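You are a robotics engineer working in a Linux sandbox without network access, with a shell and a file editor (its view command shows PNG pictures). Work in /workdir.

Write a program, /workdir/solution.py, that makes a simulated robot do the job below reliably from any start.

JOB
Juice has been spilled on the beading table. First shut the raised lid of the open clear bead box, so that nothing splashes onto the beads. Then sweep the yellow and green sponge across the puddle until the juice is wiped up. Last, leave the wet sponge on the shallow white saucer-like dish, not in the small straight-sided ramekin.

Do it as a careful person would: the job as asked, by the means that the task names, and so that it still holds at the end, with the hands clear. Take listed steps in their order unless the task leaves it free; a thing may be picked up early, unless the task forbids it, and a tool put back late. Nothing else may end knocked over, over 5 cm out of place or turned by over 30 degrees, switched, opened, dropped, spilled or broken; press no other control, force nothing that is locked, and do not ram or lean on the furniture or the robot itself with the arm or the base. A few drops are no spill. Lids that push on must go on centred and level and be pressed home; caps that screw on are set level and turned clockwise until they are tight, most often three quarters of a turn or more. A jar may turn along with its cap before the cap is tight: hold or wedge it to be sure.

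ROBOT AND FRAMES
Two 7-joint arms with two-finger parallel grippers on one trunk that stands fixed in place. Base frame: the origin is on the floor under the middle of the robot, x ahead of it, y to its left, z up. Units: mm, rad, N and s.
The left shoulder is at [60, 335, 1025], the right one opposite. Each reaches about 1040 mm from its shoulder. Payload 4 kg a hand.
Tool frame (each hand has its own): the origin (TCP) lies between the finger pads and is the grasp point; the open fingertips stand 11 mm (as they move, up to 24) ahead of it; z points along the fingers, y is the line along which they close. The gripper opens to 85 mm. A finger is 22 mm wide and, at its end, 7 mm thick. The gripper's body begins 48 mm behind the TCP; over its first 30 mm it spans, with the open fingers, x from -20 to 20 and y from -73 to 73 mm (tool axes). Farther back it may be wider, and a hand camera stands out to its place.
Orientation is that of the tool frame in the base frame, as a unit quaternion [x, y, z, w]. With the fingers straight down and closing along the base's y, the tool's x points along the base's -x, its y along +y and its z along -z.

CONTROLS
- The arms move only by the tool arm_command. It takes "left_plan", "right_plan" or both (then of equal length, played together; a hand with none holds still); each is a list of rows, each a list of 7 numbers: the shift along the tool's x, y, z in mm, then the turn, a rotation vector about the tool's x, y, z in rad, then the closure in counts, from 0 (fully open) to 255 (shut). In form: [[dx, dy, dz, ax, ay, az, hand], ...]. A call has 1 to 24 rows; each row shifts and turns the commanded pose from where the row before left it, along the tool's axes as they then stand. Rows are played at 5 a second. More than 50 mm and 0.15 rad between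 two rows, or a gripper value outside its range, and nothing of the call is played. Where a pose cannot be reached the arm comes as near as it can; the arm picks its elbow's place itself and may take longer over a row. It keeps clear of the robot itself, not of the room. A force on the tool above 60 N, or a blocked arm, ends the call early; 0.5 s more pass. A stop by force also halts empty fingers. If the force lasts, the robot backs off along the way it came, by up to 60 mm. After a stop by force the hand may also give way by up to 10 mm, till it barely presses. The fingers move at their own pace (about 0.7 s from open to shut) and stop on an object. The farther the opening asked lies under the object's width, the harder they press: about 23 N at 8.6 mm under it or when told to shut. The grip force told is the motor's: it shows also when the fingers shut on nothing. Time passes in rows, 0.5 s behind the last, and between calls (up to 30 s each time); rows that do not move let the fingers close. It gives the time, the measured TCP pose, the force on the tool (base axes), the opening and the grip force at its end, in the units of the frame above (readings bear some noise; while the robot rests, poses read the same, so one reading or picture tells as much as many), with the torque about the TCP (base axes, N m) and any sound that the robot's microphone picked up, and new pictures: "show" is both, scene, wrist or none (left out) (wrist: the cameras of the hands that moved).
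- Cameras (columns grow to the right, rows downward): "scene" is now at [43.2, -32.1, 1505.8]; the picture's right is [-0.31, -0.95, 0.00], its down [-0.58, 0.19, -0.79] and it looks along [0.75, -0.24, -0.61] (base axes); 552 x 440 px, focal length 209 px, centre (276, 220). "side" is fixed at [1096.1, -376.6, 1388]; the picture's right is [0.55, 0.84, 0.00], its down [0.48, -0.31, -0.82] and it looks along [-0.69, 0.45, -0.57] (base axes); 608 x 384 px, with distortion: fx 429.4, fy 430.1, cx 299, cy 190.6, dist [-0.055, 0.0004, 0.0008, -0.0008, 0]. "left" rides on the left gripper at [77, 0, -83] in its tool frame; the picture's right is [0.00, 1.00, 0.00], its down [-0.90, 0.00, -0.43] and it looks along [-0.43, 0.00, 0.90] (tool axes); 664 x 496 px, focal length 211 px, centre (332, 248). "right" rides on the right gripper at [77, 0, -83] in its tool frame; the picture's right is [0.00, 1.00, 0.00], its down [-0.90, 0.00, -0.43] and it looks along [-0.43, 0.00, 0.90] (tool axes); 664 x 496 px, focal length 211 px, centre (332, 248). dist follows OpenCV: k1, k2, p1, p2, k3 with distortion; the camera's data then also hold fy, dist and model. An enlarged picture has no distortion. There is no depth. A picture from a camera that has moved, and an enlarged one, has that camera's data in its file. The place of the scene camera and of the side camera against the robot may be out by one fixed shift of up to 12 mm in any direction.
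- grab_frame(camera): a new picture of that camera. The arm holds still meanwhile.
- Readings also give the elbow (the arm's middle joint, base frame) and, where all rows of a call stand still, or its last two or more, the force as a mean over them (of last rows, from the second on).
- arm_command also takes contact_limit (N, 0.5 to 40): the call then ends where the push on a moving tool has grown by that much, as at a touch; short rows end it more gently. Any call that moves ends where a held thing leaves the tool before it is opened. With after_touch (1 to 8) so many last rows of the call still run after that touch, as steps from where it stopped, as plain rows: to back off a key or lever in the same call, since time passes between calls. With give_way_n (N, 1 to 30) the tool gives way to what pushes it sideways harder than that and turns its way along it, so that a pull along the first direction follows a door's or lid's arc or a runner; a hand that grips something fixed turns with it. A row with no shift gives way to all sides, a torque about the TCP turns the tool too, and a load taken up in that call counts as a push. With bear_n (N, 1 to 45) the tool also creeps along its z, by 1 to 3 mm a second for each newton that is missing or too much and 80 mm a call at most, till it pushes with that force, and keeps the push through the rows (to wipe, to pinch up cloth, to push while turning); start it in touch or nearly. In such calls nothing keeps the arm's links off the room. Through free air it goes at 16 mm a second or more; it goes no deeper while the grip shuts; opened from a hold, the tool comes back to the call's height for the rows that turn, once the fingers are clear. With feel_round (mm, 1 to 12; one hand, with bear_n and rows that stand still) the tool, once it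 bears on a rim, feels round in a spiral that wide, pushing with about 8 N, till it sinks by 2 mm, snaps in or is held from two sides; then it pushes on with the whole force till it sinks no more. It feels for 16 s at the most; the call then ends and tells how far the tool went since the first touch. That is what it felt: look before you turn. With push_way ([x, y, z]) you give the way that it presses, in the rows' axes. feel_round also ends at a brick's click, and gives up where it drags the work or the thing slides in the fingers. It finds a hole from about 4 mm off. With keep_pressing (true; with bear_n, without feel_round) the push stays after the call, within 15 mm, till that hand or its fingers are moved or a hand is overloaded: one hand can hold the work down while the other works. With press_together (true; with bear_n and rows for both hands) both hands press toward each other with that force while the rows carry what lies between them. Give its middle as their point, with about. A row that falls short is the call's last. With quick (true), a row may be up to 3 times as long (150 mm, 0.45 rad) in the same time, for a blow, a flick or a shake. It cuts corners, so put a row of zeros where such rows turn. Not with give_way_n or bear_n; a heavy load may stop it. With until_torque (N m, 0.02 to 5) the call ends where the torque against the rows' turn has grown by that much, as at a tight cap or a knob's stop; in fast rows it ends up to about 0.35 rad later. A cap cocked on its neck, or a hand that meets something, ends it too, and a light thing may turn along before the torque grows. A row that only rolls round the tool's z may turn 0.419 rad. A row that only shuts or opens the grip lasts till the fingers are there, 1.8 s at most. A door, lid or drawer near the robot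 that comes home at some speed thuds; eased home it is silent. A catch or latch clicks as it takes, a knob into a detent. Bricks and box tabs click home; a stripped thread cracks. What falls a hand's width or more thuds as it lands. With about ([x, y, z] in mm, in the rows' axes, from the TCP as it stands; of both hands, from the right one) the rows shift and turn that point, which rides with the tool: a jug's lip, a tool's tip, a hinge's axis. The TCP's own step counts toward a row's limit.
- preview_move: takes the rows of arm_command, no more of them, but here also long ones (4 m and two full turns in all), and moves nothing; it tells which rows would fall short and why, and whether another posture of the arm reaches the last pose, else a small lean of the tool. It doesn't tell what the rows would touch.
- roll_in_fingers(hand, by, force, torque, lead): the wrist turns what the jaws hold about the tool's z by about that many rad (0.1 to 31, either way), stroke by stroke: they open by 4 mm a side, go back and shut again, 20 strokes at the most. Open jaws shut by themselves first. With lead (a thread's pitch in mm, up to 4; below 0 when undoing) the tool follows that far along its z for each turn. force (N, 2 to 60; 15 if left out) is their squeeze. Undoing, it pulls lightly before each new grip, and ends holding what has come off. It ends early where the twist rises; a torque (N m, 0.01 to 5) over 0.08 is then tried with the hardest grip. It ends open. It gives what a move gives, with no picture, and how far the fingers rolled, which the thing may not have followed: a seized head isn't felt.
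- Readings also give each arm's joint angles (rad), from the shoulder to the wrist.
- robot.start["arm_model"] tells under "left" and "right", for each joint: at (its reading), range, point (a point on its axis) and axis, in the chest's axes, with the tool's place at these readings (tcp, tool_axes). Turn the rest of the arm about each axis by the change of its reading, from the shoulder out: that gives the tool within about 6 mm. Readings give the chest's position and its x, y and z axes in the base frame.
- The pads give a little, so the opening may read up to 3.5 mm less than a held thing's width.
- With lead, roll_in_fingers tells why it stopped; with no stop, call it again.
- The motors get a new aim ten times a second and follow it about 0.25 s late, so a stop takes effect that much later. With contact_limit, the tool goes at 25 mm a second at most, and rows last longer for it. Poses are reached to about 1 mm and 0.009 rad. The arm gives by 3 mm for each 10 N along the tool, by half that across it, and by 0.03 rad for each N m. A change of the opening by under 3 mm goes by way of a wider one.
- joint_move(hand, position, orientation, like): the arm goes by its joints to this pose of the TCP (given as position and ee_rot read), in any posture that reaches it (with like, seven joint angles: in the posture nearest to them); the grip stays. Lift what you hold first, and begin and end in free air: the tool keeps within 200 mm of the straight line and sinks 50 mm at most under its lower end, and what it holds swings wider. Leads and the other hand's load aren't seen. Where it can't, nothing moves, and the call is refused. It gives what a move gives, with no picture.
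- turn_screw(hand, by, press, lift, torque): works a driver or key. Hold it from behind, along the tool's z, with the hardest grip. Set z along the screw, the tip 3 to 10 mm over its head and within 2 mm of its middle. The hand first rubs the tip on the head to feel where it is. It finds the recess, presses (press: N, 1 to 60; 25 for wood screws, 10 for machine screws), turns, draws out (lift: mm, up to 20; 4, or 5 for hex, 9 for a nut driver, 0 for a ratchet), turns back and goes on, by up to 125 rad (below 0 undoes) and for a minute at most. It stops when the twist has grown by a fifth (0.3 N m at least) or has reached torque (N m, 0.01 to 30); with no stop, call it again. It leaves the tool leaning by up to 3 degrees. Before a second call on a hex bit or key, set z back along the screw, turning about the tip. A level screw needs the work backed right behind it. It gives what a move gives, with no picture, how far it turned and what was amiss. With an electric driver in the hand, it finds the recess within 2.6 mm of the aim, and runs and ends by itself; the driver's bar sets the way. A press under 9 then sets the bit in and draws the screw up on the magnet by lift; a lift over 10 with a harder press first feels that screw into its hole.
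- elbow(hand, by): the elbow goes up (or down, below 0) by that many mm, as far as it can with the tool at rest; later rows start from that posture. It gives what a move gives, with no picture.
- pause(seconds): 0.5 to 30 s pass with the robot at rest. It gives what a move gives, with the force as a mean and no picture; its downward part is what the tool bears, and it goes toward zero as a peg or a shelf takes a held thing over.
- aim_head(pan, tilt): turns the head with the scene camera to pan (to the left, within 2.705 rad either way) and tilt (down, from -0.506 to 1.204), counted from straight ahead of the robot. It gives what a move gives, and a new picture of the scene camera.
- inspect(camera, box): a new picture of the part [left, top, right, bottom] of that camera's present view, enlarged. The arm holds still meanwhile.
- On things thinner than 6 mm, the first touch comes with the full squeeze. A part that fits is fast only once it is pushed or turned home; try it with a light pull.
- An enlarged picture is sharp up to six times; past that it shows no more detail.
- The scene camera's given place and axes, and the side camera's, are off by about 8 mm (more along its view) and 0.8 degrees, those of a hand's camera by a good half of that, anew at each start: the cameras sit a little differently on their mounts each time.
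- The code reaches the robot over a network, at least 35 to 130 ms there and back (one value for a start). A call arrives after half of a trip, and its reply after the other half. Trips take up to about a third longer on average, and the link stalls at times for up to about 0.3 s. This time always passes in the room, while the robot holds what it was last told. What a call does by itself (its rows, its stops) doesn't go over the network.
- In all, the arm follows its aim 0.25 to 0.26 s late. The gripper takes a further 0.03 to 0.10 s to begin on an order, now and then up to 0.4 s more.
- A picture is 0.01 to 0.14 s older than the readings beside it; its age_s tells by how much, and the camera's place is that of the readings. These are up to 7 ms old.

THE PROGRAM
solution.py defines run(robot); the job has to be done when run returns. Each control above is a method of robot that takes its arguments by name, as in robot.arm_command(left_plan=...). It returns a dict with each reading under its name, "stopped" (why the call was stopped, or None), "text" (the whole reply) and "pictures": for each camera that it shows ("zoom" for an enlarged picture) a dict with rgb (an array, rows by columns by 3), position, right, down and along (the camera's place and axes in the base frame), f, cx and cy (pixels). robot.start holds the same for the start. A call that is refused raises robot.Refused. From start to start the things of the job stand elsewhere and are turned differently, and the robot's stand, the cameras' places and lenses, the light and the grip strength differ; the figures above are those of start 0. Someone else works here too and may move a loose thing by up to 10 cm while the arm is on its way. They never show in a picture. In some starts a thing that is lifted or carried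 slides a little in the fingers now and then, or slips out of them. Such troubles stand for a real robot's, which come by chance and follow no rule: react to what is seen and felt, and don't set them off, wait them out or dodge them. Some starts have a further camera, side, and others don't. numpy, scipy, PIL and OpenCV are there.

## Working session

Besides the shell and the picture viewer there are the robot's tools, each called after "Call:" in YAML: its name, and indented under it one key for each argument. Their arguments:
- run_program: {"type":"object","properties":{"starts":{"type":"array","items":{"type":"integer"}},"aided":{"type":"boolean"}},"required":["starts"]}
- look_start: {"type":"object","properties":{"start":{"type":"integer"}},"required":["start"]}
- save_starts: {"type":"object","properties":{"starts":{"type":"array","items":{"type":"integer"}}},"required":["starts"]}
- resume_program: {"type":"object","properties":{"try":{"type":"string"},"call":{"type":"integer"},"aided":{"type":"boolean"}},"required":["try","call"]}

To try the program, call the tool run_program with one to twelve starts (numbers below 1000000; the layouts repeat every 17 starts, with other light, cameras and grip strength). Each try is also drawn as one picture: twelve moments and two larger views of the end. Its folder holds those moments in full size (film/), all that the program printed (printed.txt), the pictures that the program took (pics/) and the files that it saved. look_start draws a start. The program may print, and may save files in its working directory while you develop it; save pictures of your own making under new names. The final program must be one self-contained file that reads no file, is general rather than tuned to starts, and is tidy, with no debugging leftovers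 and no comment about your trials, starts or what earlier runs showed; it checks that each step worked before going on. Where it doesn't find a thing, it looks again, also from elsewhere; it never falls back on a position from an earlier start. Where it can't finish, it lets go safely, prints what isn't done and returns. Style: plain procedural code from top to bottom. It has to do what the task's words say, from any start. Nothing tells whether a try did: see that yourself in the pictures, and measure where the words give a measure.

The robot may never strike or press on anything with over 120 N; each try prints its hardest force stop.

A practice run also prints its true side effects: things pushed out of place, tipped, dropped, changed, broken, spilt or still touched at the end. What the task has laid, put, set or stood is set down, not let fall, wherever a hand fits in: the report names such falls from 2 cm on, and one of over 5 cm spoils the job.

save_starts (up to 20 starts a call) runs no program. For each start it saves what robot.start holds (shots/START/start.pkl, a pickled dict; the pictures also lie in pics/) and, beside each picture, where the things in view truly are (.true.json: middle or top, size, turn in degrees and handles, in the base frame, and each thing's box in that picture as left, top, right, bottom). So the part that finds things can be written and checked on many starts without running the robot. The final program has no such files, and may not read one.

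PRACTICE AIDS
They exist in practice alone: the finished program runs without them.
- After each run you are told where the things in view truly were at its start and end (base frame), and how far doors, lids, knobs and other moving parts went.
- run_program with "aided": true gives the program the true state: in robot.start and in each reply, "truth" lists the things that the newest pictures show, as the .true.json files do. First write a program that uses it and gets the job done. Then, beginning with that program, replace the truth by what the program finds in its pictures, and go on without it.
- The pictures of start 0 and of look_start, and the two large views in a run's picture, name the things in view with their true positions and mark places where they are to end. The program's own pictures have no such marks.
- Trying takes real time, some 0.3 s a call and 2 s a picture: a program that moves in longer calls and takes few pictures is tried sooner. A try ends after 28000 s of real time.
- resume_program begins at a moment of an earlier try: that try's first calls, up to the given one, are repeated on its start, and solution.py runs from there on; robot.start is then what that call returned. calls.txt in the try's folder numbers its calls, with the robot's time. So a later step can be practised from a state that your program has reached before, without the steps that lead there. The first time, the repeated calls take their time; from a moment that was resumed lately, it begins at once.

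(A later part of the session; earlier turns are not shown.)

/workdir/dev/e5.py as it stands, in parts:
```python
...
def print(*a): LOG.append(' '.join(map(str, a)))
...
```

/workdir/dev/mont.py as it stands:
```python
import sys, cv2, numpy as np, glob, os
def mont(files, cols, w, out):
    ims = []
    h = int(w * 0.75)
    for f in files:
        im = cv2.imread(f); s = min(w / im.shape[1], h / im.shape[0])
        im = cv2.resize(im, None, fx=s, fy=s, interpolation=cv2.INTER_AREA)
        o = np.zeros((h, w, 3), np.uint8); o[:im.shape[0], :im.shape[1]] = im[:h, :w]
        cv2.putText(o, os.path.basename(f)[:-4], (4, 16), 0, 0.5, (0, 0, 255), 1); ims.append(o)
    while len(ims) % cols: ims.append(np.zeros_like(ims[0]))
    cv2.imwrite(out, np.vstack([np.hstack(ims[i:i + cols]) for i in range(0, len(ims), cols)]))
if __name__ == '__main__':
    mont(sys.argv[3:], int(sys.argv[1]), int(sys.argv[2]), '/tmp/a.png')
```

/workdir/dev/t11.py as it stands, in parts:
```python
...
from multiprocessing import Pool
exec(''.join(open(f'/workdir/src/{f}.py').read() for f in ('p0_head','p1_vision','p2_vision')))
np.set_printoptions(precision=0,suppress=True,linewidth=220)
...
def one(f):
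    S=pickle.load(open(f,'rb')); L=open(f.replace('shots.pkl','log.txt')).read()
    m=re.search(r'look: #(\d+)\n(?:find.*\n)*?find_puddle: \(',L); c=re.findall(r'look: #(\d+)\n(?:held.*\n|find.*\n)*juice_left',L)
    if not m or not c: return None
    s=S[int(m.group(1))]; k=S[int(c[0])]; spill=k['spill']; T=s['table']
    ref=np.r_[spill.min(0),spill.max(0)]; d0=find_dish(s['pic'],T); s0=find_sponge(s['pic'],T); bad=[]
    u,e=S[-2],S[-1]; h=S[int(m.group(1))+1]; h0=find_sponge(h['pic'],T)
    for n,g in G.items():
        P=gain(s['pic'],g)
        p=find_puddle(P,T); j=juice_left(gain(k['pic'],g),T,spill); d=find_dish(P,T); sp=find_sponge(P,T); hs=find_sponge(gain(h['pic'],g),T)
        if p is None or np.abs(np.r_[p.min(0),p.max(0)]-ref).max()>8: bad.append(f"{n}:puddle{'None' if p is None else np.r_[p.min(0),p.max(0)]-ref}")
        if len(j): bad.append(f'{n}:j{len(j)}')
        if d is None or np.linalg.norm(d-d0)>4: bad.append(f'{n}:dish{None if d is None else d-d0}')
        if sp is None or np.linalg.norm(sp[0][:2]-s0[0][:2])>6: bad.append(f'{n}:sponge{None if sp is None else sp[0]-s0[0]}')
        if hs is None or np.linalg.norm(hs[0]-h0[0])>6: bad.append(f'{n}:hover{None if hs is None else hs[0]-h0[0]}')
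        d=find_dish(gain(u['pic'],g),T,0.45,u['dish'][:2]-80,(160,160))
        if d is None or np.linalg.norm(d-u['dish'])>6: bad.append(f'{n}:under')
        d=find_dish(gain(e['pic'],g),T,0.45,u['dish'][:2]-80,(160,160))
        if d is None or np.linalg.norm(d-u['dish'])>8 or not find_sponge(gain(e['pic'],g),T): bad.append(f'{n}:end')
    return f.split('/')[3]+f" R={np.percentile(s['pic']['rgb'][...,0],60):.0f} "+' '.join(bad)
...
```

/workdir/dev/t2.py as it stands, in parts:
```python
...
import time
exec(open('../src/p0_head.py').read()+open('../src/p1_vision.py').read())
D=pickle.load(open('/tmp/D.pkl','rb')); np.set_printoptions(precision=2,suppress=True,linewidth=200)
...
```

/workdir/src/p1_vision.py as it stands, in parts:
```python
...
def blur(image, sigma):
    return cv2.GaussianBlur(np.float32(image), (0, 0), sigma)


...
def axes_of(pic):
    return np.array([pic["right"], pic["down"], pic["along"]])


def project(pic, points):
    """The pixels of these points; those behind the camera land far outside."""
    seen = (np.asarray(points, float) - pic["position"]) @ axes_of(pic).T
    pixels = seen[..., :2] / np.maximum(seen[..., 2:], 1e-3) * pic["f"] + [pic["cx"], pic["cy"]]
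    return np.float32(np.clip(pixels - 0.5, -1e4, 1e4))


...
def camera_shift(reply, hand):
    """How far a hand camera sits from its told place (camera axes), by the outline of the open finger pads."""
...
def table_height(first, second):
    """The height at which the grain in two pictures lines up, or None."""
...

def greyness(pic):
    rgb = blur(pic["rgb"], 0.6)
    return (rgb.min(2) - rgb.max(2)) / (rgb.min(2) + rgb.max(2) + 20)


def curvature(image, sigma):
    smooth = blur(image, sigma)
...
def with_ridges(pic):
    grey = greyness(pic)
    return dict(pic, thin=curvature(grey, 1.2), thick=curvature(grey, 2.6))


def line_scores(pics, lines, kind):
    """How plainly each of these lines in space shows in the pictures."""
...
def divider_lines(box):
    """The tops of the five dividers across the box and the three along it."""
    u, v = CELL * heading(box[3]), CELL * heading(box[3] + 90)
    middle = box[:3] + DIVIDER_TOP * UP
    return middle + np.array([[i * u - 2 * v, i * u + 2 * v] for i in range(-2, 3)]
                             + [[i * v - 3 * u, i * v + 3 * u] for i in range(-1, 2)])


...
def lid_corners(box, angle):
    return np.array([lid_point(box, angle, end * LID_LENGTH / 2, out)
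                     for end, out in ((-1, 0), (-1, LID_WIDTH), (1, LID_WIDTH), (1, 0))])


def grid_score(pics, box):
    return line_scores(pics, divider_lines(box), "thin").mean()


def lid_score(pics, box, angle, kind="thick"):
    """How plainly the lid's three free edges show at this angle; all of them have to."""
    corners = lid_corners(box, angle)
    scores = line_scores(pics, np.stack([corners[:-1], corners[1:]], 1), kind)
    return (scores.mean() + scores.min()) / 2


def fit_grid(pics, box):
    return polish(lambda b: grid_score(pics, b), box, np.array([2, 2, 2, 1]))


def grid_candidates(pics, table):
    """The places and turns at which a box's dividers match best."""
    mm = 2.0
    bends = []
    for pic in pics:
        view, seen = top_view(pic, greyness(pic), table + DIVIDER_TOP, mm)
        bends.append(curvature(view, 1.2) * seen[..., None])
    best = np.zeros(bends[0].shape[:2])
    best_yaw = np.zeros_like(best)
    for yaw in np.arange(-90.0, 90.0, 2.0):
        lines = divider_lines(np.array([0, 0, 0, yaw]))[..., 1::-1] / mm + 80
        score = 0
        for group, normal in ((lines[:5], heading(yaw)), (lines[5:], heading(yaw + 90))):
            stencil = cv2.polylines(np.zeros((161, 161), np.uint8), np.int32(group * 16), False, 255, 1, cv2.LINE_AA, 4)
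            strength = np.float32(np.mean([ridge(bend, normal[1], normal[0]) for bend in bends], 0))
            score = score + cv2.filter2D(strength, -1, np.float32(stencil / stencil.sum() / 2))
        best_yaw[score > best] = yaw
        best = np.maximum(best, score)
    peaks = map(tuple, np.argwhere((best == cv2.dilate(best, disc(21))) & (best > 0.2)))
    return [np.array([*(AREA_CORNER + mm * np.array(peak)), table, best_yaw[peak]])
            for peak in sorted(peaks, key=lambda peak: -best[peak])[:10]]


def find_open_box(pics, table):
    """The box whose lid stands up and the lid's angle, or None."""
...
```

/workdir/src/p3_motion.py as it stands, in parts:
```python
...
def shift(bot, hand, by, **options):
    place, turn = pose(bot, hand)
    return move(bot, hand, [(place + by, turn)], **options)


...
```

Call:
run_program:
  starts: [170120,340189,510224,680157,850362,17159,34058,51025,68033]

```text
start 170120: the program ran to its end; ended at 120 s after 53 calls; force stops 0; side effects: none; picture: runs/019_start170120/film.png
truly, at the start (base frame, mm): far bead box lid middle [821.0, 105.0, 864.0], turned to 100.0 degrees (shut 0.0, open 115.0); sponge middle [626.0, 64.0, 756.0]; repair dish middle [555.0, -132.0, 752.0], turned 39.0 degrees
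truly, at the end (base frame, mm): far bead box lid middle [823.0, 210.0, 778.0], turned to -0.0 degrees (shut 0.0, open 115.0); sponge middle [552.0, -132.0, 779.0]; repair dish middle [555.0, -132.0, 752.0], turned 39.0 degrees; short bracelet bar middle [602.0, 652.0, 803.0], turned -142.0 degrees
truly, parts that move: far bead box lid turns from 0 (shut) to 115 (open) degrees: 100 at the start, -0 to 100 on the way, -0 at the end; near bead box lid turns from 0 (shut) to 115 (open) degrees: -0 at the start, -0 to -0 on the way, -0 at the end

start 340189: the program ran to its end; ended at 186 s after 86 calls; force stops 0; side effects: sponge was laid on the spill, not wiped over it; picture: runs/019_start340189/film.png
truly, at the start (base frame, mm): far bead box lid middle [771.0, 55.0, 864.0], turned to 100.0 degrees (shut 0.0, open 115.0); sponge middle [495.0, -80.0, 756.0]; repair dish middle [526.0, -210.0, 752.0], turned -177.0 degrees
truly, at the end (base frame, mm): far bead box lid middle [771.0, 158.0, 778.0], turned to -0.0 degrees (shut 0.0, open 115.0); sponge middle [495.0, -80.0, 756.0]; repair dish middle [526.0, -210.0, 752.0], turned -177.0 degrees; short bracelet bar middle [552.0, 602.0, 803.0], turned -142.0 degrees; aqua bead middle [623.0, 338.0, 749.0], turned -98.0 degrees; aqua bead middle [623.0, 326.0, 749.0], turned -109.0 degrees; silver link middle [848.0, 556.0, 1078.0], turned to -0.1 degrees (shut 0.0, open 75.0); aqua bead middle [637.0, 338.0, 749.0], turned 11.0 degrees; bracelet price sign middle [562.0, 598.0, 804.0], turned -142.0 degrees; aqua bead middle [637.0, 328.0, 749.0], turned 172.0 degrees; aqua bead middle [635.0, 312.0, 749.0], turned 0.0 degrees; aqua bead middle [635.0, 297.0, 749.0], turned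 -35.0 degrees; aqua bead middle [651.0, 325.0, 749.0], turned -108.0 degrees; aqua bead middle [648.0, 296.0, 749.0], turned 44.0 degrees; aqua bead middle [650.0, 285.0, 749.0], turned 91.0 degrees; aqua bead middle [649.0, 271.0, 749.0], turned -119.0 degrees
truly, parts that move: far bead box lid turns from 0 (shut) to 115 (open) degrees: 100 at the start, -0 to 100 on the way, -0 at the end; silver link turns from 0 (shut) to 75 (open) degrees: -0.1 at the start, -0.1 to -0.1 on the way, -0.1 at the end; silver link turns from 0 (shut) to 75 (open) degrees: 0 at the start, 0 to 0 on the way, 0 at the end; blue link turns from 0 (shut) to 75 (open) degrees: 0 at the start, 0 to 0 on the way, 0 at the end; blue link turns from 0 (shut) to 75 (open) degrees: 0 at the start, 0 to 0 on the way, 0 at the end; near bead box lid turns from 0 (shut) to 115 (open) degrees: -0 at the start, -0 to -0 on the way, -0 at the end; silver link turns from 0 (shut) to 75 (open) degrees: -0.1 at the start, -0.1 to -0.1 on the way, -0.1 at the end; silver link turns from 0 (shut) to 75 (open) degrees: 0 at the start, 0 to 0 on the way, 0 at the end
shut_lid: the lid is still up
shut_lid: no open box is in sight
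shut_lid: no open box is in sight
shut_lid: no open box is in sight
Not done: shutting the lid
Not done: wiping up the juice
Not done: leaving the sponge on the dish

start 510224: the program ran to its end; ended at 117 s after 53 calls; force stops 0; side effects: none; picture: runs/019_start510224/film.png
truly, at the start (base frame, mm): far bead box lid middle [871.0, 55.0, 864.0], turned to 100.0 degrees (shut 0.0, open 115.0); sponge middle [633.0, 68.0, 756.0]; repair dish middle [678.0, -272.0, 752.0], turned 105.0 degrees
truly, at the end (base frame, mm): far bead box lid middle [873.0, 160.0, 778.0], turned to -0.0 degrees (shut 0.0, open 115.0); sponge middle [676.0, -273.0, 779.0]; repair dish middle [678.0, -272.0, 752.0], turned 105.0 degrees; short bracelet bar middle [652.0, 602.0, 803.0], turned -142.0 degrees; bracelet price sign middle [662.0, 598.0, 804.0], turned -142.0 degrees
truly, parts that move: far bead box lid turns from 0 (shut) to 115 (open) degrees: 100 at the start, -0 to 100 on the way, -0 at the end; near bead box lid turns from 0 (shut) to 115 (open) degrees: -0 at the start, -0 to -0 on the way, -0 at the end

start 680157: the program ran to its end; ended at 119 s after 53 calls; force stops 0; side effects: none; picture: runs/019_start680157/film.png
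truly, at the start (base frame, mm): far bead box lid middle [771.0, 55.0, 864.0], turned to 100.0 degrees (shut 0.0, open 115.0); sponge middle [485.0, 67.0, 756.0]; repair dish middle [628.0, -253.0, 752.0], turned 37.0 degrees
truly, at the end (base frame, mm): far bead box lid middle [771.0, 159.0, 778.0], turned to -0.0 degrees (shut 0.0, open 115.0); sponge middle [626.0, -253.0, 779.0]; repair dish middle [628.0, -253.0, 752.0], turned 37.0 degrees; short bracelet bar middle [552.0, 602.0, 803.0], turned -142.0 degrees; aqua bead middle [623.0, 326.0, 749.0], turned -109.0 degrees; bracelet price sign middle [562.0, 598.0, 804.0], turned -142.0 degrees; aqua bead middle [637.0, 338.0, 749.0], turned 11.0 degrees; aqua bead middle [635.0, 312.0, 749.0], turned 0.0 degrees; aqua bead middle [635.0, 297.0, 749.0], turned -35.0 degrees; aqua bead middle [648.0, 296.0, 749.0], turned 44.0 degrees; blue link middle [686.0, 667.0, 908.0], turned to 0.0 degrees (shut 0.0, open 75.0); blue link middle [650.0, 675.0, 886.0], turned to 0.0 degrees (shut 0.0, open 75.0); near bead box lid middle [743.0, 348.0, 778.0], turned to -0.0 degrees (shut 0.0, open 115.0)
truly, parts that move: far bead box lid turns from 0 (shut) to 115 (open) degrees: 100 at the start, -0 to 100 on the way, -0 at the end; silver link turns from 0 (shut) to 75 (open) degrees: 0 at the start, 0 to 0 on the way, 0 at the end; blue link turns from 0 (shut) to 75 (open) degrees: 0 at the start, 0 to 0 on the way, 0 at the end; blue link turns from 0 (shut) to 75 (open) degrees: 0 at the start, 0 to 0 on the way, 0 at the end; near bead box lid turns from 0 (shut) to 115 (open) degrees: -0 at the start, -0 to -0 on the way, -0 at the end

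start 850362: the program ran to its end; ended at 115 s after 53 calls; force stops 0; side effects: none; picture: runs/019_start850362/film.png
truly, at the start (base frame, mm): far bead box lid middle [771.0, 105.0, 864.0], turned to 100.0 degrees (shut 0.0, open 115.0); sponge middle [524.0, -60.0, 756.0]; repair dish middle [647.0, -196.0, 752.0], turned -166.0 degrees
truly, at the end (base frame, mm): far bead box lid middle [771.0, 208.0, 778.0], turned to -0.0 degrees (shut 0.0, open 115.0); sponge middle [645.0, -196.0, 779.0]; repair dish middle [647.0, -196.0, 752.0], turned -166.0 degrees; short bracelet bar middle [552.0, 652.0, 803.0], turned -142.0 degrees; grey bead middle [668.0, 275.0, 748.0], turned -57.0 degrees; grey bead middle [659.0, 254.0, 748.0], turned -1.0 degrees; grey bead middle [670.0, 255.0, 748.0], turned 38.0 degrees; near bead box lid middle [743.0, 398.0, 778.0], turned to -0.0 degrees (shut 0.0, open 115.0); grey bead middle [679.0, 264.0, 748.0], turned -40.0 degrees
truly, parts that move: far bead box lid turns from 0 (shut) to 115 (open) degrees: 100 at the start, -0 to 100 on the way, -0 at the end; near bead box lid turns from 0 (shut) to 115 (open) degrees: -0 at the start, -0 to -0 on the way, -0 at the end

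start 17159: the program ran to its end; ended at 118 s after 53 calls; force stops 0; side effects: none; picture: runs/019_start17159/film.png
truly, at the start (base frame, mm): far bead box lid middle [871.0, 6.0, 864.0], turned to 100.0 degrees (shut 0.0, open 115.0); sponge middle [664.0, -62.0, 756.0]; repair dish middle [798.0, -314.0, 752.0], turned 80.0 degrees
truly, at the end (base frame, mm): far bead box lid middle [871.0, 108.0, 778.0], turned to -0.0 degrees (shut 0.0, open 115.0); sponge middle [799.0, -313.0, 779.0]; repair dish middle [798.0, -314.0, 752.0], turned 80.0 degrees; short bracelet bar middle [652.0, 552.0, 803.0], turned -142.0 degrees; bracelet price sign middle [662.0, 548.0, 804.0], turned -142.0 degrees
truly, parts that move: far bead box lid turns from 0 (shut) to 115 (open) degrees: 100 at the start, -0 to 100 on the way, -0 at the end; near bead box lid turns from 0 (shut) to 115 (open) degrees: -0 at the start, -0 to -0 on the way, -0 at the end; silver link turns from 0 (shut) to 75 (open) degrees: -0.1 at the start, -0.1 to -0.1 on the way, -0.1 at the end

start 34058: the program ran to its end; ended at 127 s after 52 calls; force stops 0; side effects: none; picture: runs/019_start34058/film.png
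truly, at the start (base frame, mm): far bead box lid middle [821.0, 55.0, 864.0], turned to 100.0 degrees (shut 0.0, open 115.0); sponge middle [582.0, 13.0, 756.0]; repair dish middle [720.0, -277.0, 752.0], turned 87.0 degrees
truly, at the end (base frame, mm): far bead box lid middle [823.0, 160.0, 778.0], turned to -0.0 degrees (shut 0.0, open 115.0); sponge middle [717.0, -278.0, 779.0]; repair dish middle [720.0, -277.0, 752.0], turned 87.0 degrees; short bracelet bar middle [602.0, 602.0, 803.0], turned -142.0 degrees; bracelet price sign middle [612.0, 598.0, 804.0], turned -142.0 degrees; aqua bead middle [685.0, 312.0, 749.0], turned 0.0 degrees; aqua bead middle [685.0, 297.0, 749.0], turned -35.0 degrees
truly, parts that move: far bead box lid turns from 0 (shut) to 115 (open) degrees: 100 at the start, -0 to 100 on the way, -0 at the end; near bead box lid turns from 0 (shut) to 115 (open) degrees: -0 at the start, -0 to -0 on the way, -0 at the end; tool drawer slides from 0 (shut) to 340 (open) mm: 0 at the start, 0 to 0 on the way, 0 at the end

start 51025: the program ran to its end; ended at 123 s after 53 calls; force stops 0; side effects: none; picture: runs/019_start51025/film.png
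truly, at the start (base frame, mm): far bead box lid middle [821.0, 55.0, 864.0], turned to 100.0 degrees (shut 0.0, open 115.0); sponge middle [544.0, -160.0, 756.0]; repair dish middle [754.0, -255.0, 752.0], turned 90.0 degrees
truly, at the end (base frame, mm): far bead box lid middle [822.0, 161.0, 778.0], turned to -0.0 degrees (shut 0.0, open 115.0); sponge middle [751.0, -253.0, 778.0]; repair dish middle [754.0, -255.0, 752.0], turned 90.0 degrees; short bracelet bar middle [602.0, 602.0, 803.0], turned -142.0 degrees; bracelet price sign middle [612.0, 598.0, 804.0], turned -142.0 degrees; aqua bead middle [685.0, 297.0, 749.0], turned -35.0 degrees
truly, parts that move: far bead box lid turns from 0 (shut) to 115 (open) degrees: 100 at the start, -0 to 100 on the way, -0 at the end; near bead box lid turns from 0 (shut) to 115 (open) degrees: -0 at the start, -0 to -0 on the way, -0 at the end

start 68033: the program ran to its end; ended at 120 s after 54 calls; force stops 0; side effects: none; picture: runs/019_start68033/film.png
truly, at the start (base frame, mm): far bead box lid middle [771.0, 55.0, 864.0], turned to 100.0 degrees (shut 0.0, open 115.0); sponge middle [719.0, 12.0, 756.0]; repair dish middle [501.0, -220.0, 752.0], turned 175.0 degrees
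truly, at the end (base frame, mm): far bead box lid middle [772.0, 160.0, 778.0], turned to -0.0 degrees (shut 0.0, open 115.0); sponge middle [501.0, -221.0, 779.0]; repair dish middle [501.0, -220.0, 752.0], turned 175.0 degrees; short bracelet bar middle [552.0, 602.0, 803.0], turned -142.0 degrees; aqua bead middle [623.0, 338.0, 749.0], turned -98.0 degrees; aqua bead middle [623.0, 326.0, 749.0], turned -109.0 degrees; bracelet price sign middle [562.0, 598.0, 804.0], turned -142.0 degrees; silver link middle [848.0, 556.0, 1078.0], turned to -0.1 degrees (shut 0.0, open 75.0); aqua bead middle [637.0, 338.0, 749.0], turned 11.0 degrees; aqua bead middle [637.0, 328.0, 749.0], turned 172.0 degrees; aqua bead middle [635.0, 312.0, 749.0], turned 0.0 degrees; aqua bead middle [635.0, 297.0, 749.0], turned -35.0 degrees; aqua bead middle [636.0, 285.0, 749.0], turned 71.0 degrees; aqua bead middle [651.0, 325.0, 749.0], turned -108.0 degrees; aqua bead middle [648.0, 296.0, 749.0], turned 44.0 degrees; silver link middle [839.0, 573.0, 1028.0], turned to 0.0 degrees (shut 0.0, open 75.0)
truly, parts that move: far bead box lid turns from 0 (shut) to 115 (open) degrees: 100 at the start, -0 to 100 on the way, -0 at the end; silver link turns from 0 (shut) to 75 (open) degrees: -0.1 at the start, -0.1 to -0.1 on the way, -0.1 at the end; silver link turns from 0 (shut) to 75 (open) degrees: 0 at the start, 0 to 0 on the way, 0 at the end; blue link turns from 0 (shut) to 75 (open) degrees: 0 at the start, 0 to 0 on the way, 0 at the end; blue link turns from 0 (shut) to 75 (open) degrees: 0 at the start, 0 to 0 on the way, 0 at the end; near bead box lid turns from 0 (shut) to 115 (open) degrees: -0 at the start, -0 to -0 on the way, -0 at the end; silver link turns from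 0 (shut) to 75 (open) degrees: -0.1 at the start, -0.1 to -0.1 on the way, -0.1 at the end
```

```bash
cd /workdir/runs/019_start340189 && ls pics | grep png | tr '\n' ' '; sed -n 1,28p calls.txt | tr '\n' ';'; echo; cat pics/$(ls pics | grep zoom.json | sed -n 4p); cd pics; python3 /workdir/dev/mont.py 3 560 $(ls | grep zoom.png | sed -n 1,6p)
```

```text
000_left.png 000_right.png 000_scene.png 000_side.png 006_zoom.png 008_zoom.png 011_zoom.png 020_zoom.png 022_zoom.png 024_zoom.png 026_zoom.png 029_zoom.png 031_zoom.png 038_zoom.png 041_zoom.png 044_zoom.png 046_zoom.png 049_zoom.png 051_zoom.png 054_zoom.png 056_zoom.png 058_zoom.png 065_zoom.png 067_zoom.png 070_zoom.png 072_zoom.png 075_zoom.png 077_zoom.png 080_zoom.png 082_zoom.png 084_zoom.png 091_zoom.png 093_zoom.png 096_zoom.png 098_zoom.png 100_zoom.png 103_zoom.png 1 9.2 s joint_move;2 17.0 s joint_move;3 19.1 s arm_command;4 19.2 s inspect;5 21.3 s arm_command;6 21.4 s inspect;7 30.9 s arm_command;8 31.0 s inspect;9 40.2 s arm_command;10 49.2 s arm_command;11 52.4 s arm_command;12 53.6 s arm_command;13 56.1 s arm_command;14 56.2 s inspect;15 57.5 s arm_command;16 57.6 s inspect;17 59.3 s arm_command;18 59.4 s inspect;19 60.7 s arm_command;20 60.7 s inspect;21 62.0 s arm_command;22 62.1 s inspect;23 63.8 s arm_command;24 63.9 s inspect;25 65.6 s arm_command;26 82.8 s joint_move;27 83.8 s arm_command;28 84.6 s joint_move;
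{"position": [623.4, 200.1, 1181.7], "right": [0.003, -1.0, 0.0074], "down": [-0.9957, -0.0023, 0.0916], "along": [-0.0916, -0.0076, -0.9957], "f": 366.9, "cx": 332.0, "cy": 431.1, "age_s": 0.044}
```

View /tmp/a.png

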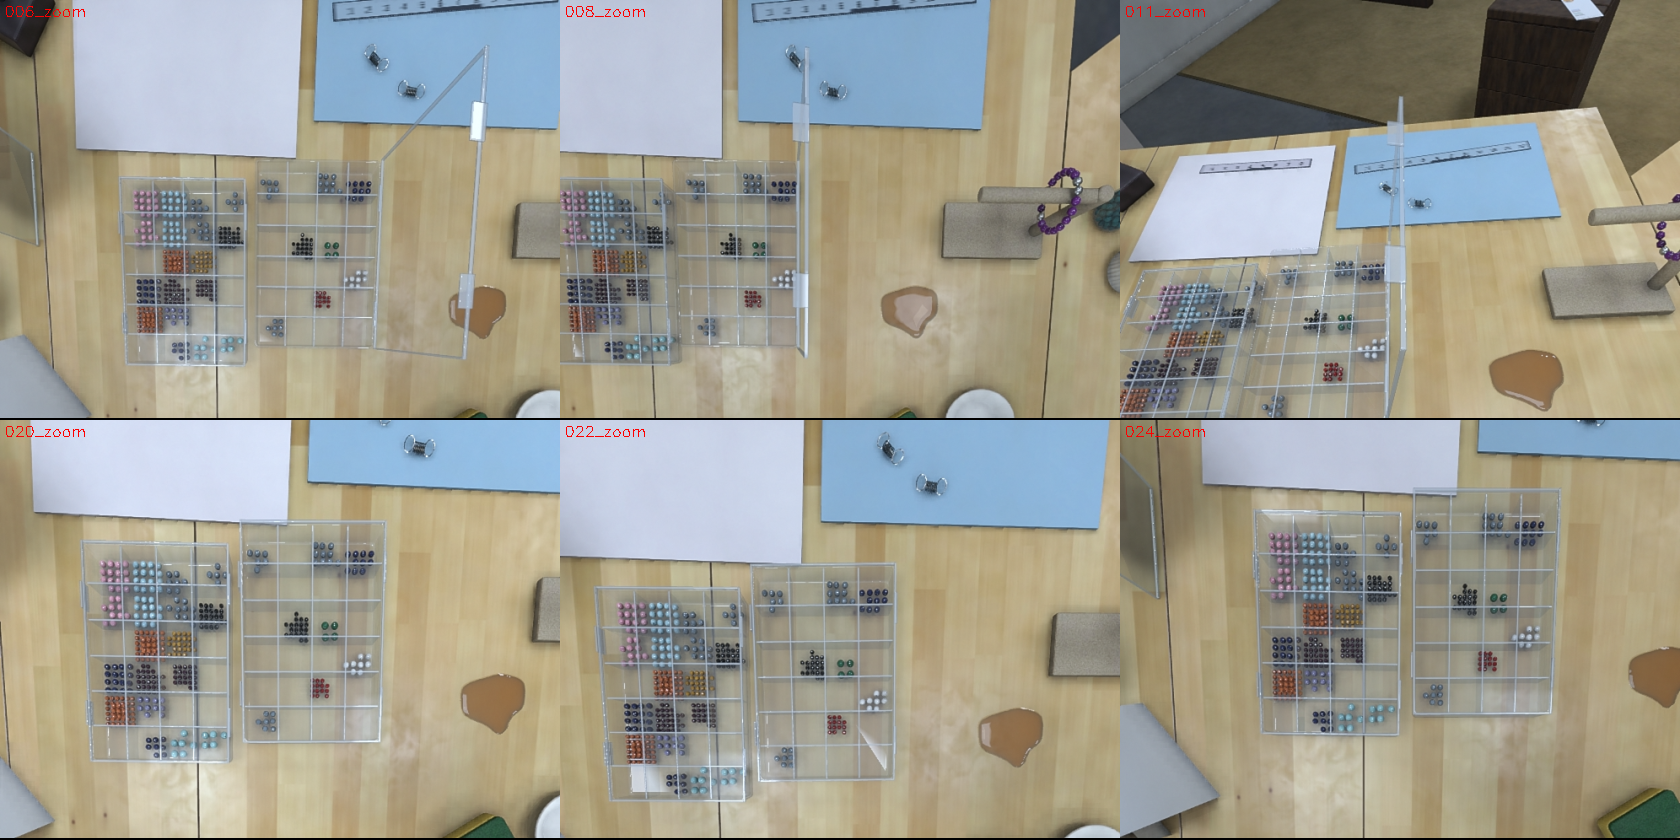

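Call:
save_starts:
  starts: [340189]

```text
shots/340189: start.pkl, pics/000_scene.true.json, pics/000_right.true.json, pics/000_left.true.json, pics/000_side.true.json
```

```bash
cd /workdir && cat > dev/lidset.py <<'E'
import pickle,glob,json,re,os
exec(''.join(open(f'/workdir/src/{f}.py').read() for f in ('p0_head','p1_vision','p2_vision')))
np.set_printoptions(precision=2,suppress=True,linewidth=220)
def load(run,name,shift):
    j=json.load(open(f'{run}/pics/{name}.json')); pic={k:(np.array(v) if isinstance(v,list) else v) for k,v in j.items()}
    pic['rgb']=cv2.imread(f'{run}/pics/{name}.png')[...,::-1].copy()
    return dict(pic,position=pic['position']+shift@axes_of(pic))
cases=[]
st=pickle.load(open('shots/340189/start.pkl','rb')); sh=camera_shift(st,'left'); run='runs/019_start340189'
P=[with_ridges(load(run,n,sh)) for n in ('006_zoom','008_zoom')]; T=table_height(*P); box,ang=find_open_box(P,T); print(sh,T,box,ang)
for n in ('020','022','024','026','029','031'): cases.append(('340189_'+n,'shut',load(run,n+'_zoom',sh),box))
for f in sorted(glob.glob('runs/0*/shots.pkl')):
    r=f.split('/')[1]
    if r<'008' or r.startswith('013'): continue
    S=pickle.load(open(f,'rb')); L=open(f.replace('shots.pkl','log.txt')).read()
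    for m in re.finditer(r'((?:move: left.*\nlook: #\d+\n){1,3})lid_is_down: (True|False)',L):
        for i in re.findall(r'#(\d+)',m.group(1)):
            s=S[int(i)]
            if s['box'] is not None: cases.append((r+'_'+i,'shut' if m.group(2)=='True' else 'up',s['pic'],s['box']))
    if r[:3] in('010','016') and S[2]['cam']=='left':
        b=[s['box'] for s in S if s['box'] is not None][0]
        cases.append((r+'_0','up',S[0]['pic'],b))
pickle.dump(cases,open('/tmp/lidcases.pkl','wb'))
for n,k,p,b in cases:
    pics=[with_ridges(p)]; box=fit_grid(pics,b); c=lid_corners(box,0)
    A=np.arange(50.,119); R=[lid_score(pics,box,a) for a in A]
    if n.startswith('340') or k=='up' and n[:3]=='014' or (k=='shut' and lid_score(pics,box,0,'thin')-max(R)<0.25):
        print(n,k,box-b,f"grid {grid_score(pics,box):.2f} flat {lid_score(pics,box,0,'thin'):.2f}",line_scores(pics,np.stack([c[:-1],c[1:]],1),'thin'),f"raised {max(R):.2f}@{A[np.argmax(R)]}")
print(len(cases))
E
sleep 20; ls shots/340189 && python3 dev/lidset.py
```

```text
pics
start.pkl
[ 1.25 -2.5   7.2 ] 743.0 [773.26 159.68 742.04  -0.55] 101.0
340189_020 shut [-1.04 -3.07  0.64  0.87] grid 0.28 flat 0.22 [0.19 0.48 0.17] raised 0.18@72.0
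340189_022 shut [ 0.39 -2.96  0.8   0.75] grid 0.28 flat 0.30 [0.3  0.31 0.31] raised 0.07@80.0
340189_024 shut [-2.06 -3.41  1.85  1.04] grid 0.27 flat 0.05 [-0.12  0.46  0.29] raised 0.15@64.0
340189_026 shut [-0.52 -3.35 -0.02  0.91] grid 0.28 flat 0.19 [0.24 0.47 0.11] raised 0.19@72.0
340189_029 shut [ 0.84 -2.86 -0.83  0.79] grid 0.28 flat 0.28 [0.26 0.3  0.33] raised 0.07@83.0
340189_031 shut [-2.1  -3.29  1.9   1.07] grid 0.26 flat 0.01 [-0.17  0.44  0.27] raised 0.16@64.0
010_start73_3 shut [ 0.06 -0.45  1.3   0.54] grid 0.66 flat 0.48 [0.87 0.88 0.28] raised 0.24@73.0
010_start76_3 shut [-1.3   2.72  1.5   1.87] grid 0.40 flat 0.15 [ 0.83 -0.16  0.71] raised 0.21@65.0
010_start76_4 shut [0.37 2.99 1.45 1.66] grid 0.42 flat 0.18 [ 0.76 -0.09  0.65] raised 0.10@83.0
010_start82_3 shut [-2.17  4.29  1.07  1.03] grid 0.47 flat 0.11 [ 0.89 -0.24  0.74] raised 0.17@66.0
010_start82_4 shut [1.09 2.99 2.05 1.  ] grid 0.49 flat 0.21 [ 0.83 -0.07  0.71] raised 0.14@81.0
014_start10_6 up [ 0.34  0.94  0.15 -0.06] grid 0.72 flat 0.25 [0.49 0.18 0.24] raised 0.48@74.0
014_start10_7 up [-0.21 -0.39  1.49  0.08] grid 0.68 flat 0.05 [0.26 0.01 0.04] raised 0.80@74.0
014_start10_8 up [-0.81  0.99  3.22 -0.04] grid 0.71 flat 0.09 [ 0.47  0.42 -0.09] raised 0.74@74.0
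014_start10_9 up [ 0.55 -0.73  1.45 -0.02] grid 0.73 flat 0.17 [0.48 0.1  0.12] raised 0.45@74.0
014_start10_10 up [ 0.06 -0.26  2.29  0.04] grid 0.68 flat 0.05 [0.2  0.02 0.01] raised 0.76@74.0
014_start10_11 up [-0.79  1.32  3.19  0.02] grid 0.71 flat 0.03 [ 0.5   0.31 -0.16] raised 0.74@74.0
014_start12_6 up [-1.3   0.59 -0.45  0.07] grid 0.67 flat 0.07 [ 0.43  0.01 -0.01] raised 0.66@75.0
014_start12_7 up [ 0.66 -0.14 -0.15  0.09] grid 0.64 flat 0.08 [0.17 0.06 0.08] raised 0.80@75.0
014_start12_8 up [-1.79  0.58  0.59 -0.  ] grid 0.66 flat 0.02 [ 0.44  0.29 -0.15] raised 0.72@75.0
014_start12_9 up [ 0.91 -0.44  0.01  0.06] grid 0.67 flat 0.04 [ 0.44  0.01 -0.06] raised 0.67@75.0
014_start12_10 up [ 1.06 -0.21 -0.47  0.08] grid 0.64 flat 0.04 [0.19 0.03 0.01] raised 0.81@75.0
014_start12_11 up [-1.88  0.76 -0.09  0.08] grid 0.66 flat 0.04 [ 0.41  0.29 -0.11] raised 0.72@75.0
014_start12_12 up [ 0.79 -0.54 -0.24  0.13] grid 0.67 flat 0.02 [ 0.44  0.03 -0.08] raised 0.57@75.0
014_start12_13 up [ 1.1  -0.07 -0.31  0.11] grid 0.64 flat 0.04 [0.15 0.05 0.  ] raised 0.82@75.0
014_start12_14 up [-2.08  0.35  0.53 -0.04] grid 0.66 flat 0.02 [ 0.42  0.28 -0.15] raised 0.72@75.0
014_start15_6 up [0.32 0.08 0.57 0.16] grid 0.69 flat -0.00 [ 0.44  0.06 -0.13] raised 0.81@73.0
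014_start15_7 up [ 0.44 -0.69  1.03  0.06] grid 0.60 flat -0.03 [ 0.21  0.02 -0.1 ] raised 0.77@73.0
014_start15_8 up [-0.32  1.29  0.49  0.16] grid 0.67 flat 0.07 [ 0.36  0.35 -0.07] raised 0.74@73.0
014_start15_9 up [-0.3  -0.36  0.25  0.16] grid 0.68 flat 0.08 [ 0.43  0.08 -0.01] raised 0.55@73.0
014_start15_10 up [ 0.49 -0.97  0.85  0.08] grid 0.62 flat -0.04 [ 0.2  -0.03 -0.1 ] raised 0.75@73.0
014_start15_11 up [ 0.12  1.43 -0.08  0.04] grid 0.67 flat 0.08 [ 0.4   0.37 -0.07] raised 0.75@73.0
014_start3_6 up [-0.62 -0.04  0.89 -0.06] grid 0.75 flat 0.08 [ 0.53 -0.01 -0.02] raised 0.63@74.0
014_start3_7 up [ 0.6  -0.76 -0.16  0.06] grid 0.68 flat -0.02 [ 0.13 -0.04 -0.05] raised 0.84@74.0
014_start3_8 up [-0.18  1.3   0.4  -0.05] grid 0.73 flat 0.05 [ 0.43  0.33 -0.12] raised 0.76@74.0
014_start3_9 up [-0.27 -0.3   0.25 -0.04] grid 0.75 flat 0.12 [0.5  0.04 0.05] raised 0.60@74.0
014_start3_10 up [ 0.26 -0.86  0.43  0.06] grid 0.70 flat -0.03 [ 0.16 -0.07 -0.05] raised 0.84@74.0
014_start3_11 up [-0.52  1.06  0.58  0.03] grid 0.74 flat 0.14 [ 0.43  0.4  -0.01] raised 0.75@74.0
017_start2_3 shut [-1.61 -0.01  1.27  0.27] grid 0.76 flat 0.49 [0.92 0.89 0.28] raised 0.28@72.0
109
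```

```bash
cd /workdir && cat > dev/t12.py <<'E'
import pickle,itertools
exec(''.join(open(f'/workdir/src/{f}.py').read() for f in ('p0_head','p1_vision','p2_vision')))
np.set_printoptions(precision=2,suppress=True,linewidth=220)
C=pickle.load(open('/tmp/lidcases.pkl','rb')); ims=[]
for n,k,p,b in C:
    if n in ('340189_020','340189_022','340189_024','010_start76_3','010_start82_3','010_start73_3'):
        pics=[with_ridges(p)]; loc=fit_grid(pics,b)
        st=max((b+[x,y,0,t] for x in range(-10,11,2) for y in range(-10,11,2) for t in (-2,-1,0,1,2)),key=lambda q:grid_score(pics,q))
        box=fit_grid(pics,st); c=lid_corners(box,0); A=np.arange(50.,119); R=[lid_score(pics,box,a) for a in A]
        print(n,'local',loc-b,f'{grid_score(pics,loc):.2f}',line_scores(pics,divider_lines(loc),'thin'),'| wide',box-b,f"{grid_score(pics,box):.2f} flat {lid_score(pics,box,0,'thin'):.2f} raised {max(R):.2f}")
        if n in('340189_020','010_start76_3'):
            im=p['rgb'][...,::-1].copy(); g=np.uint8(np.clip((greyness(p)+0.4)*600,0,255))
            for L in divider_lines(loc):
                for t in np.linspace(0,1,12): cv2.circle(im,tuple(np.int32(np.round(project(p,L[0]*(1-t)+L[1]*t)))),1,(0,0,255),-1)
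            ims.append(np.hstack([im[100:420,240:500],cv2.cvtColor(g,cv2.COLOR_GRAY2BGR)[100:420,240:500]]))
cv2.imwrite('/tmp/a.png',cv2.resize(np.hstack(ims),None,fx=1.6,fy=1.6))
E
python3 dev/t12.py
```

```text
340189_020 local [-1.04 -3.07  0.64  0.87] 0.28 [0.32 0.3  0.2  0.42 0.   0.27 0.25 0.49] | wide [-1.06 -3.1   0.64  0.88] 0.28 flat 0.22 raised 0.18
340189_022 local [ 0.39 -2.96  0.8   0.75] 0.28 [0.22 0.22 0.23 0.4  0.11 0.51 0.3  0.27] | wide [ 0.26 -2.96  1.08  0.72] 0.28 flat 0.31 raised 0.06
340189_024 local [-2.06 -3.41  1.85  1.04] 0.27 [ 0.33  0.32  0.28  0.4  -0.02  0.35  0.19  0.28] | wide [-1.92 -3.53  1.57  0.99] 0.27 flat 0.06 raised 0.15
010_start73_3 local [ 0.06 -0.45  1.3   0.54] 0.66 [0.69 0.66 0.62 0.81 0.36 0.7  0.72 0.75] | wide [ 0.06 -0.45  1.3   0.54] 0.66 flat 0.48 raised 0.24
010_start76_3 local [-1.3   2.72  1.5   1.87] 0.40 [ 0.69  0.67  0.69  0.75  0.59 -0.14 -0.08  0.01] | wide [-0.93 -4.99  1.1   1.78] 0.68 flat 0.76 raised 0.24
010_start82_3 local [-2.17  4.29  1.07  1.03] 0.47 [ 0.79  0.77  0.81  0.85  0.69 -0.15 -0.03  0.04] | wide [-2.07 -2.91  1.    1.05] 0.78 flat 0.80 raised 0.28
```

View /tmp/a.png

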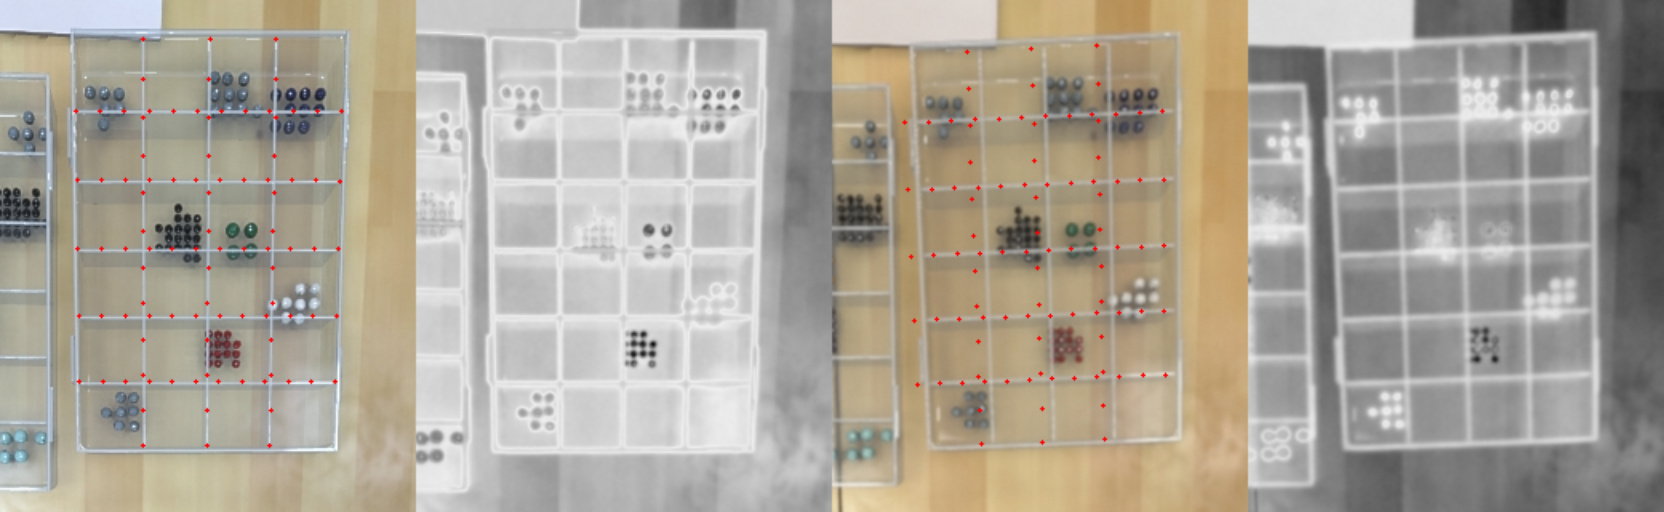

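```bash
cd /workdir && python3 - <<'E'
def edit(p,*pairs):
    s=open(p).read()
    for a,b in pairs:
        assert a in s,(p,a)
        s=s.replace(a,b)
    open(p,'w').write(s)
edit('src/p1_vision.py',
('''def greyness(pic):
    rgb = blur(pic["rgb"], 0.6)
''','''def greyness(pic):
    """0 for grey and less for any colour, with the palest things in the picture taken as white."""
    rgb = blur(pic["rgb"], 0.6)
    white = rgb[rgb.min(2) >= np.percentile(rgb.min(2), 99)].mean(0) + 1
    rgb *= white.mean() / white
'''),
('''def grid_candidates(pics, table):''','''def follow_grid(pics, box):
    """The best fit of a box that may have shifted a little."""
    shifts = [[x, y, 0, yaw] for x in range(-12, 13, 3) for y in range(-12, 13, 3) for yaw in (-2, 0, 2)]
    return fit_grid(pics, max(box + shifts, key=lambda b: grid_score(pics, b)))


def grid_candidates(pics, table):'''))
E
cat > dev/t13.py <<'E'
import pickle,sys
from multiprocessing import Pool
exec(''.join(open(f'/workdir/src/{f}.py').read() for f in ('p0_head','p1_vision','p2_vision')))
cv2.setNumThreads(1); np.set_printoptions(precision=2,suppress=True,linewidth=220)
new=greyness
def old(pic):
    rgb = blur(pic["rgb"], 0.6)
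    return (rgb.min(2) - rgb.max(2)) / (rgb.min(2) + rgb.max(2) + 20)
C=pickle.load(open('/tmp/lidcases.pkl','rb'))
G={'1':1,'1.25':1.25,'.6':0.6,'warm':[1.12,1,.88],'cool':[.88,1,1.12],'grn':[.95,1.07,.95],'mag':[1.05,.93,1.05]}
def one(c):
    global greyness
    n,k,p,b=c; out={}
    for v,fn in (('old',old),('new',new)):
        greyness=fn
        for g,m in G.items():
            if v=='old' and g not in('1','cool'): continue
            pics=[with_ridges(dict(p,rgb=np.uint8(np.clip(p['rgb']*np.array(m),0,255))))]
            box=follow_grid(pics,b)
            out[v,g]=(grid_score(pics,box),lid_score(pics,box,0,'thin'),max(lid_score(pics,box,a) for a in np.arange(50.,119)),np.linalg.norm((box-b)[:2]))
    return out
with Pool(2) as P: R=P.map(one,C)
w=[np.median(p['rgb'][350:,520:].reshape(-1,3),0) for n,k,p,b in C]; rb=np.array([x[0]/x[2] for x in w]); print('wood r/b',np.percentile(rb,[0,10,50,90,100]),'this',rb[0])
for key in R[0]:
    for kind in ('shut','up'):
        A=np.array([r[key] for r,c in zip(R,C) if c[1]==kind])
        print(key,kind,len(A),'grid min/med',A[:,0].min().round(2),np.median(A[:,0]).round(2),'flat',A[:,1].min().round(2),A[:,1].max().round(2),'raised',A[:,2].min().round(2),A[:,2].max().round(2),'flat-raised',(A[:,1]-A[:,2]).min().round(2),(A[:,1]-A[:,2]).max().round(2),'shift',A[:,3].max().round(1))
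E
time python3 dev/t13.py
```

```text
wood r/b [1.39 1.55 1.68 1.85 2.14] this 1.4140625
('old', '1') shut 61 grid min/med 0.27 0.76 flat 0.03 0.84 raised 0.06 0.32 flat-raised -0.14 0.7 shift 8.0
('old', '1') up 48 grid min/med 0.58 0.71 flat -0.23 0.25 raised 0.45 0.91 flat-raised -1.03 -0.23 shift 2.4
('old', 'cool') shut 61 grid min/med 0.15 0.28 flat -0.04 0.61 raised 0.01 0.3 flat-raised -0.2 0.32 shift 8.1
('old', 'cool') up 48 grid min/med 0.18 0.29 flat -0.26 0.37 raised -0.05 0.81 flat-raised -0.91 -0.0 shift 5.7
('new', '1') shut 61 grid min/med 0.64 0.73 flat 0.39 0.77 raised 0.06 0.32 flat-raised 0.09 0.67 shift 8.0
('new', '1') up 48 grid min/med 0.59 0.7 flat -0.18 0.24 raised 0.41 0.91 flat-raised -1.02 -0.17 shift 2.2
('new', '1.25') shut 61 grid min/med 0.29 0.75 flat 0.21 0.84 raised 0.06 0.32 flat-raised 0.0 0.7 shift 8.1
('new', '1.25') up 48 grid min/med 0.57 0.71 flat -0.21 0.26 raised 0.23 0.91 flat-raised -1.05 -0.2 shift 2.3
('new', '.6') shut 61 grid min/med 0.62 0.71 flat 0.38 0.76 raised 0.06 0.32 flat-raised 0.1 0.66 shift 8.0
('new', '.6') up 48 grid min/med 0.58 0.68 flat -0.18 0.22 raised 0.41 0.9 flat-raised -1.01 -0.18 shift 2.2
('new', 'warm') shut 61 grid min/med 0.64 0.74 flat 0.38 0.82 raised 0.06 0.32 flat-raised 0.1 0.69 shift 8.0
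('new', 'warm') up 48 grid min/med 0.59 0.7 flat -0.18 0.26 raised 0.45 0.91 flat-raised -1.01 -0.2 shift 2.2
('new', 'cool') shut 61 grid min/med 0.19 0.7 flat 0.06 0.75 raised 0.07 0.32 flat-raised -0.15 0.69 shift 8.0
('new', 'cool') up 48 grid min/med 0.14 0.61 flat -0.33 0.26 raised 0.17 0.87 flat-raised -1.02 0.09 shift 5.1
('new', 'grn') shut 61 grid min/med 0.64 0.73 flat 0.39 0.77 raised 0.06 0.33 flat-raised 0.09 0.67 shift 8.0
('new', 'grn') up 48 grid min/med 0.59 0.69 flat -0.18 0.25 raised 0.41 0.9 flat-raised -1.02 -0.19 shift 2.1
('new', 'mag') shut 61 grid min/med 0.64 0.74 flat 0.39 0.77 raised 0.07 0.32 flat-raised 0.09 0.65 shift 8.0
('new', 'mag') up 48 grid min/med 0.55 0.69 flat -0.18 0.25 raised 0.43 0.88 flat-raised -1.02 -0.19 shift 2.2
real	1m30.437s
user	2m56.547s
sys	0m0.728s
```

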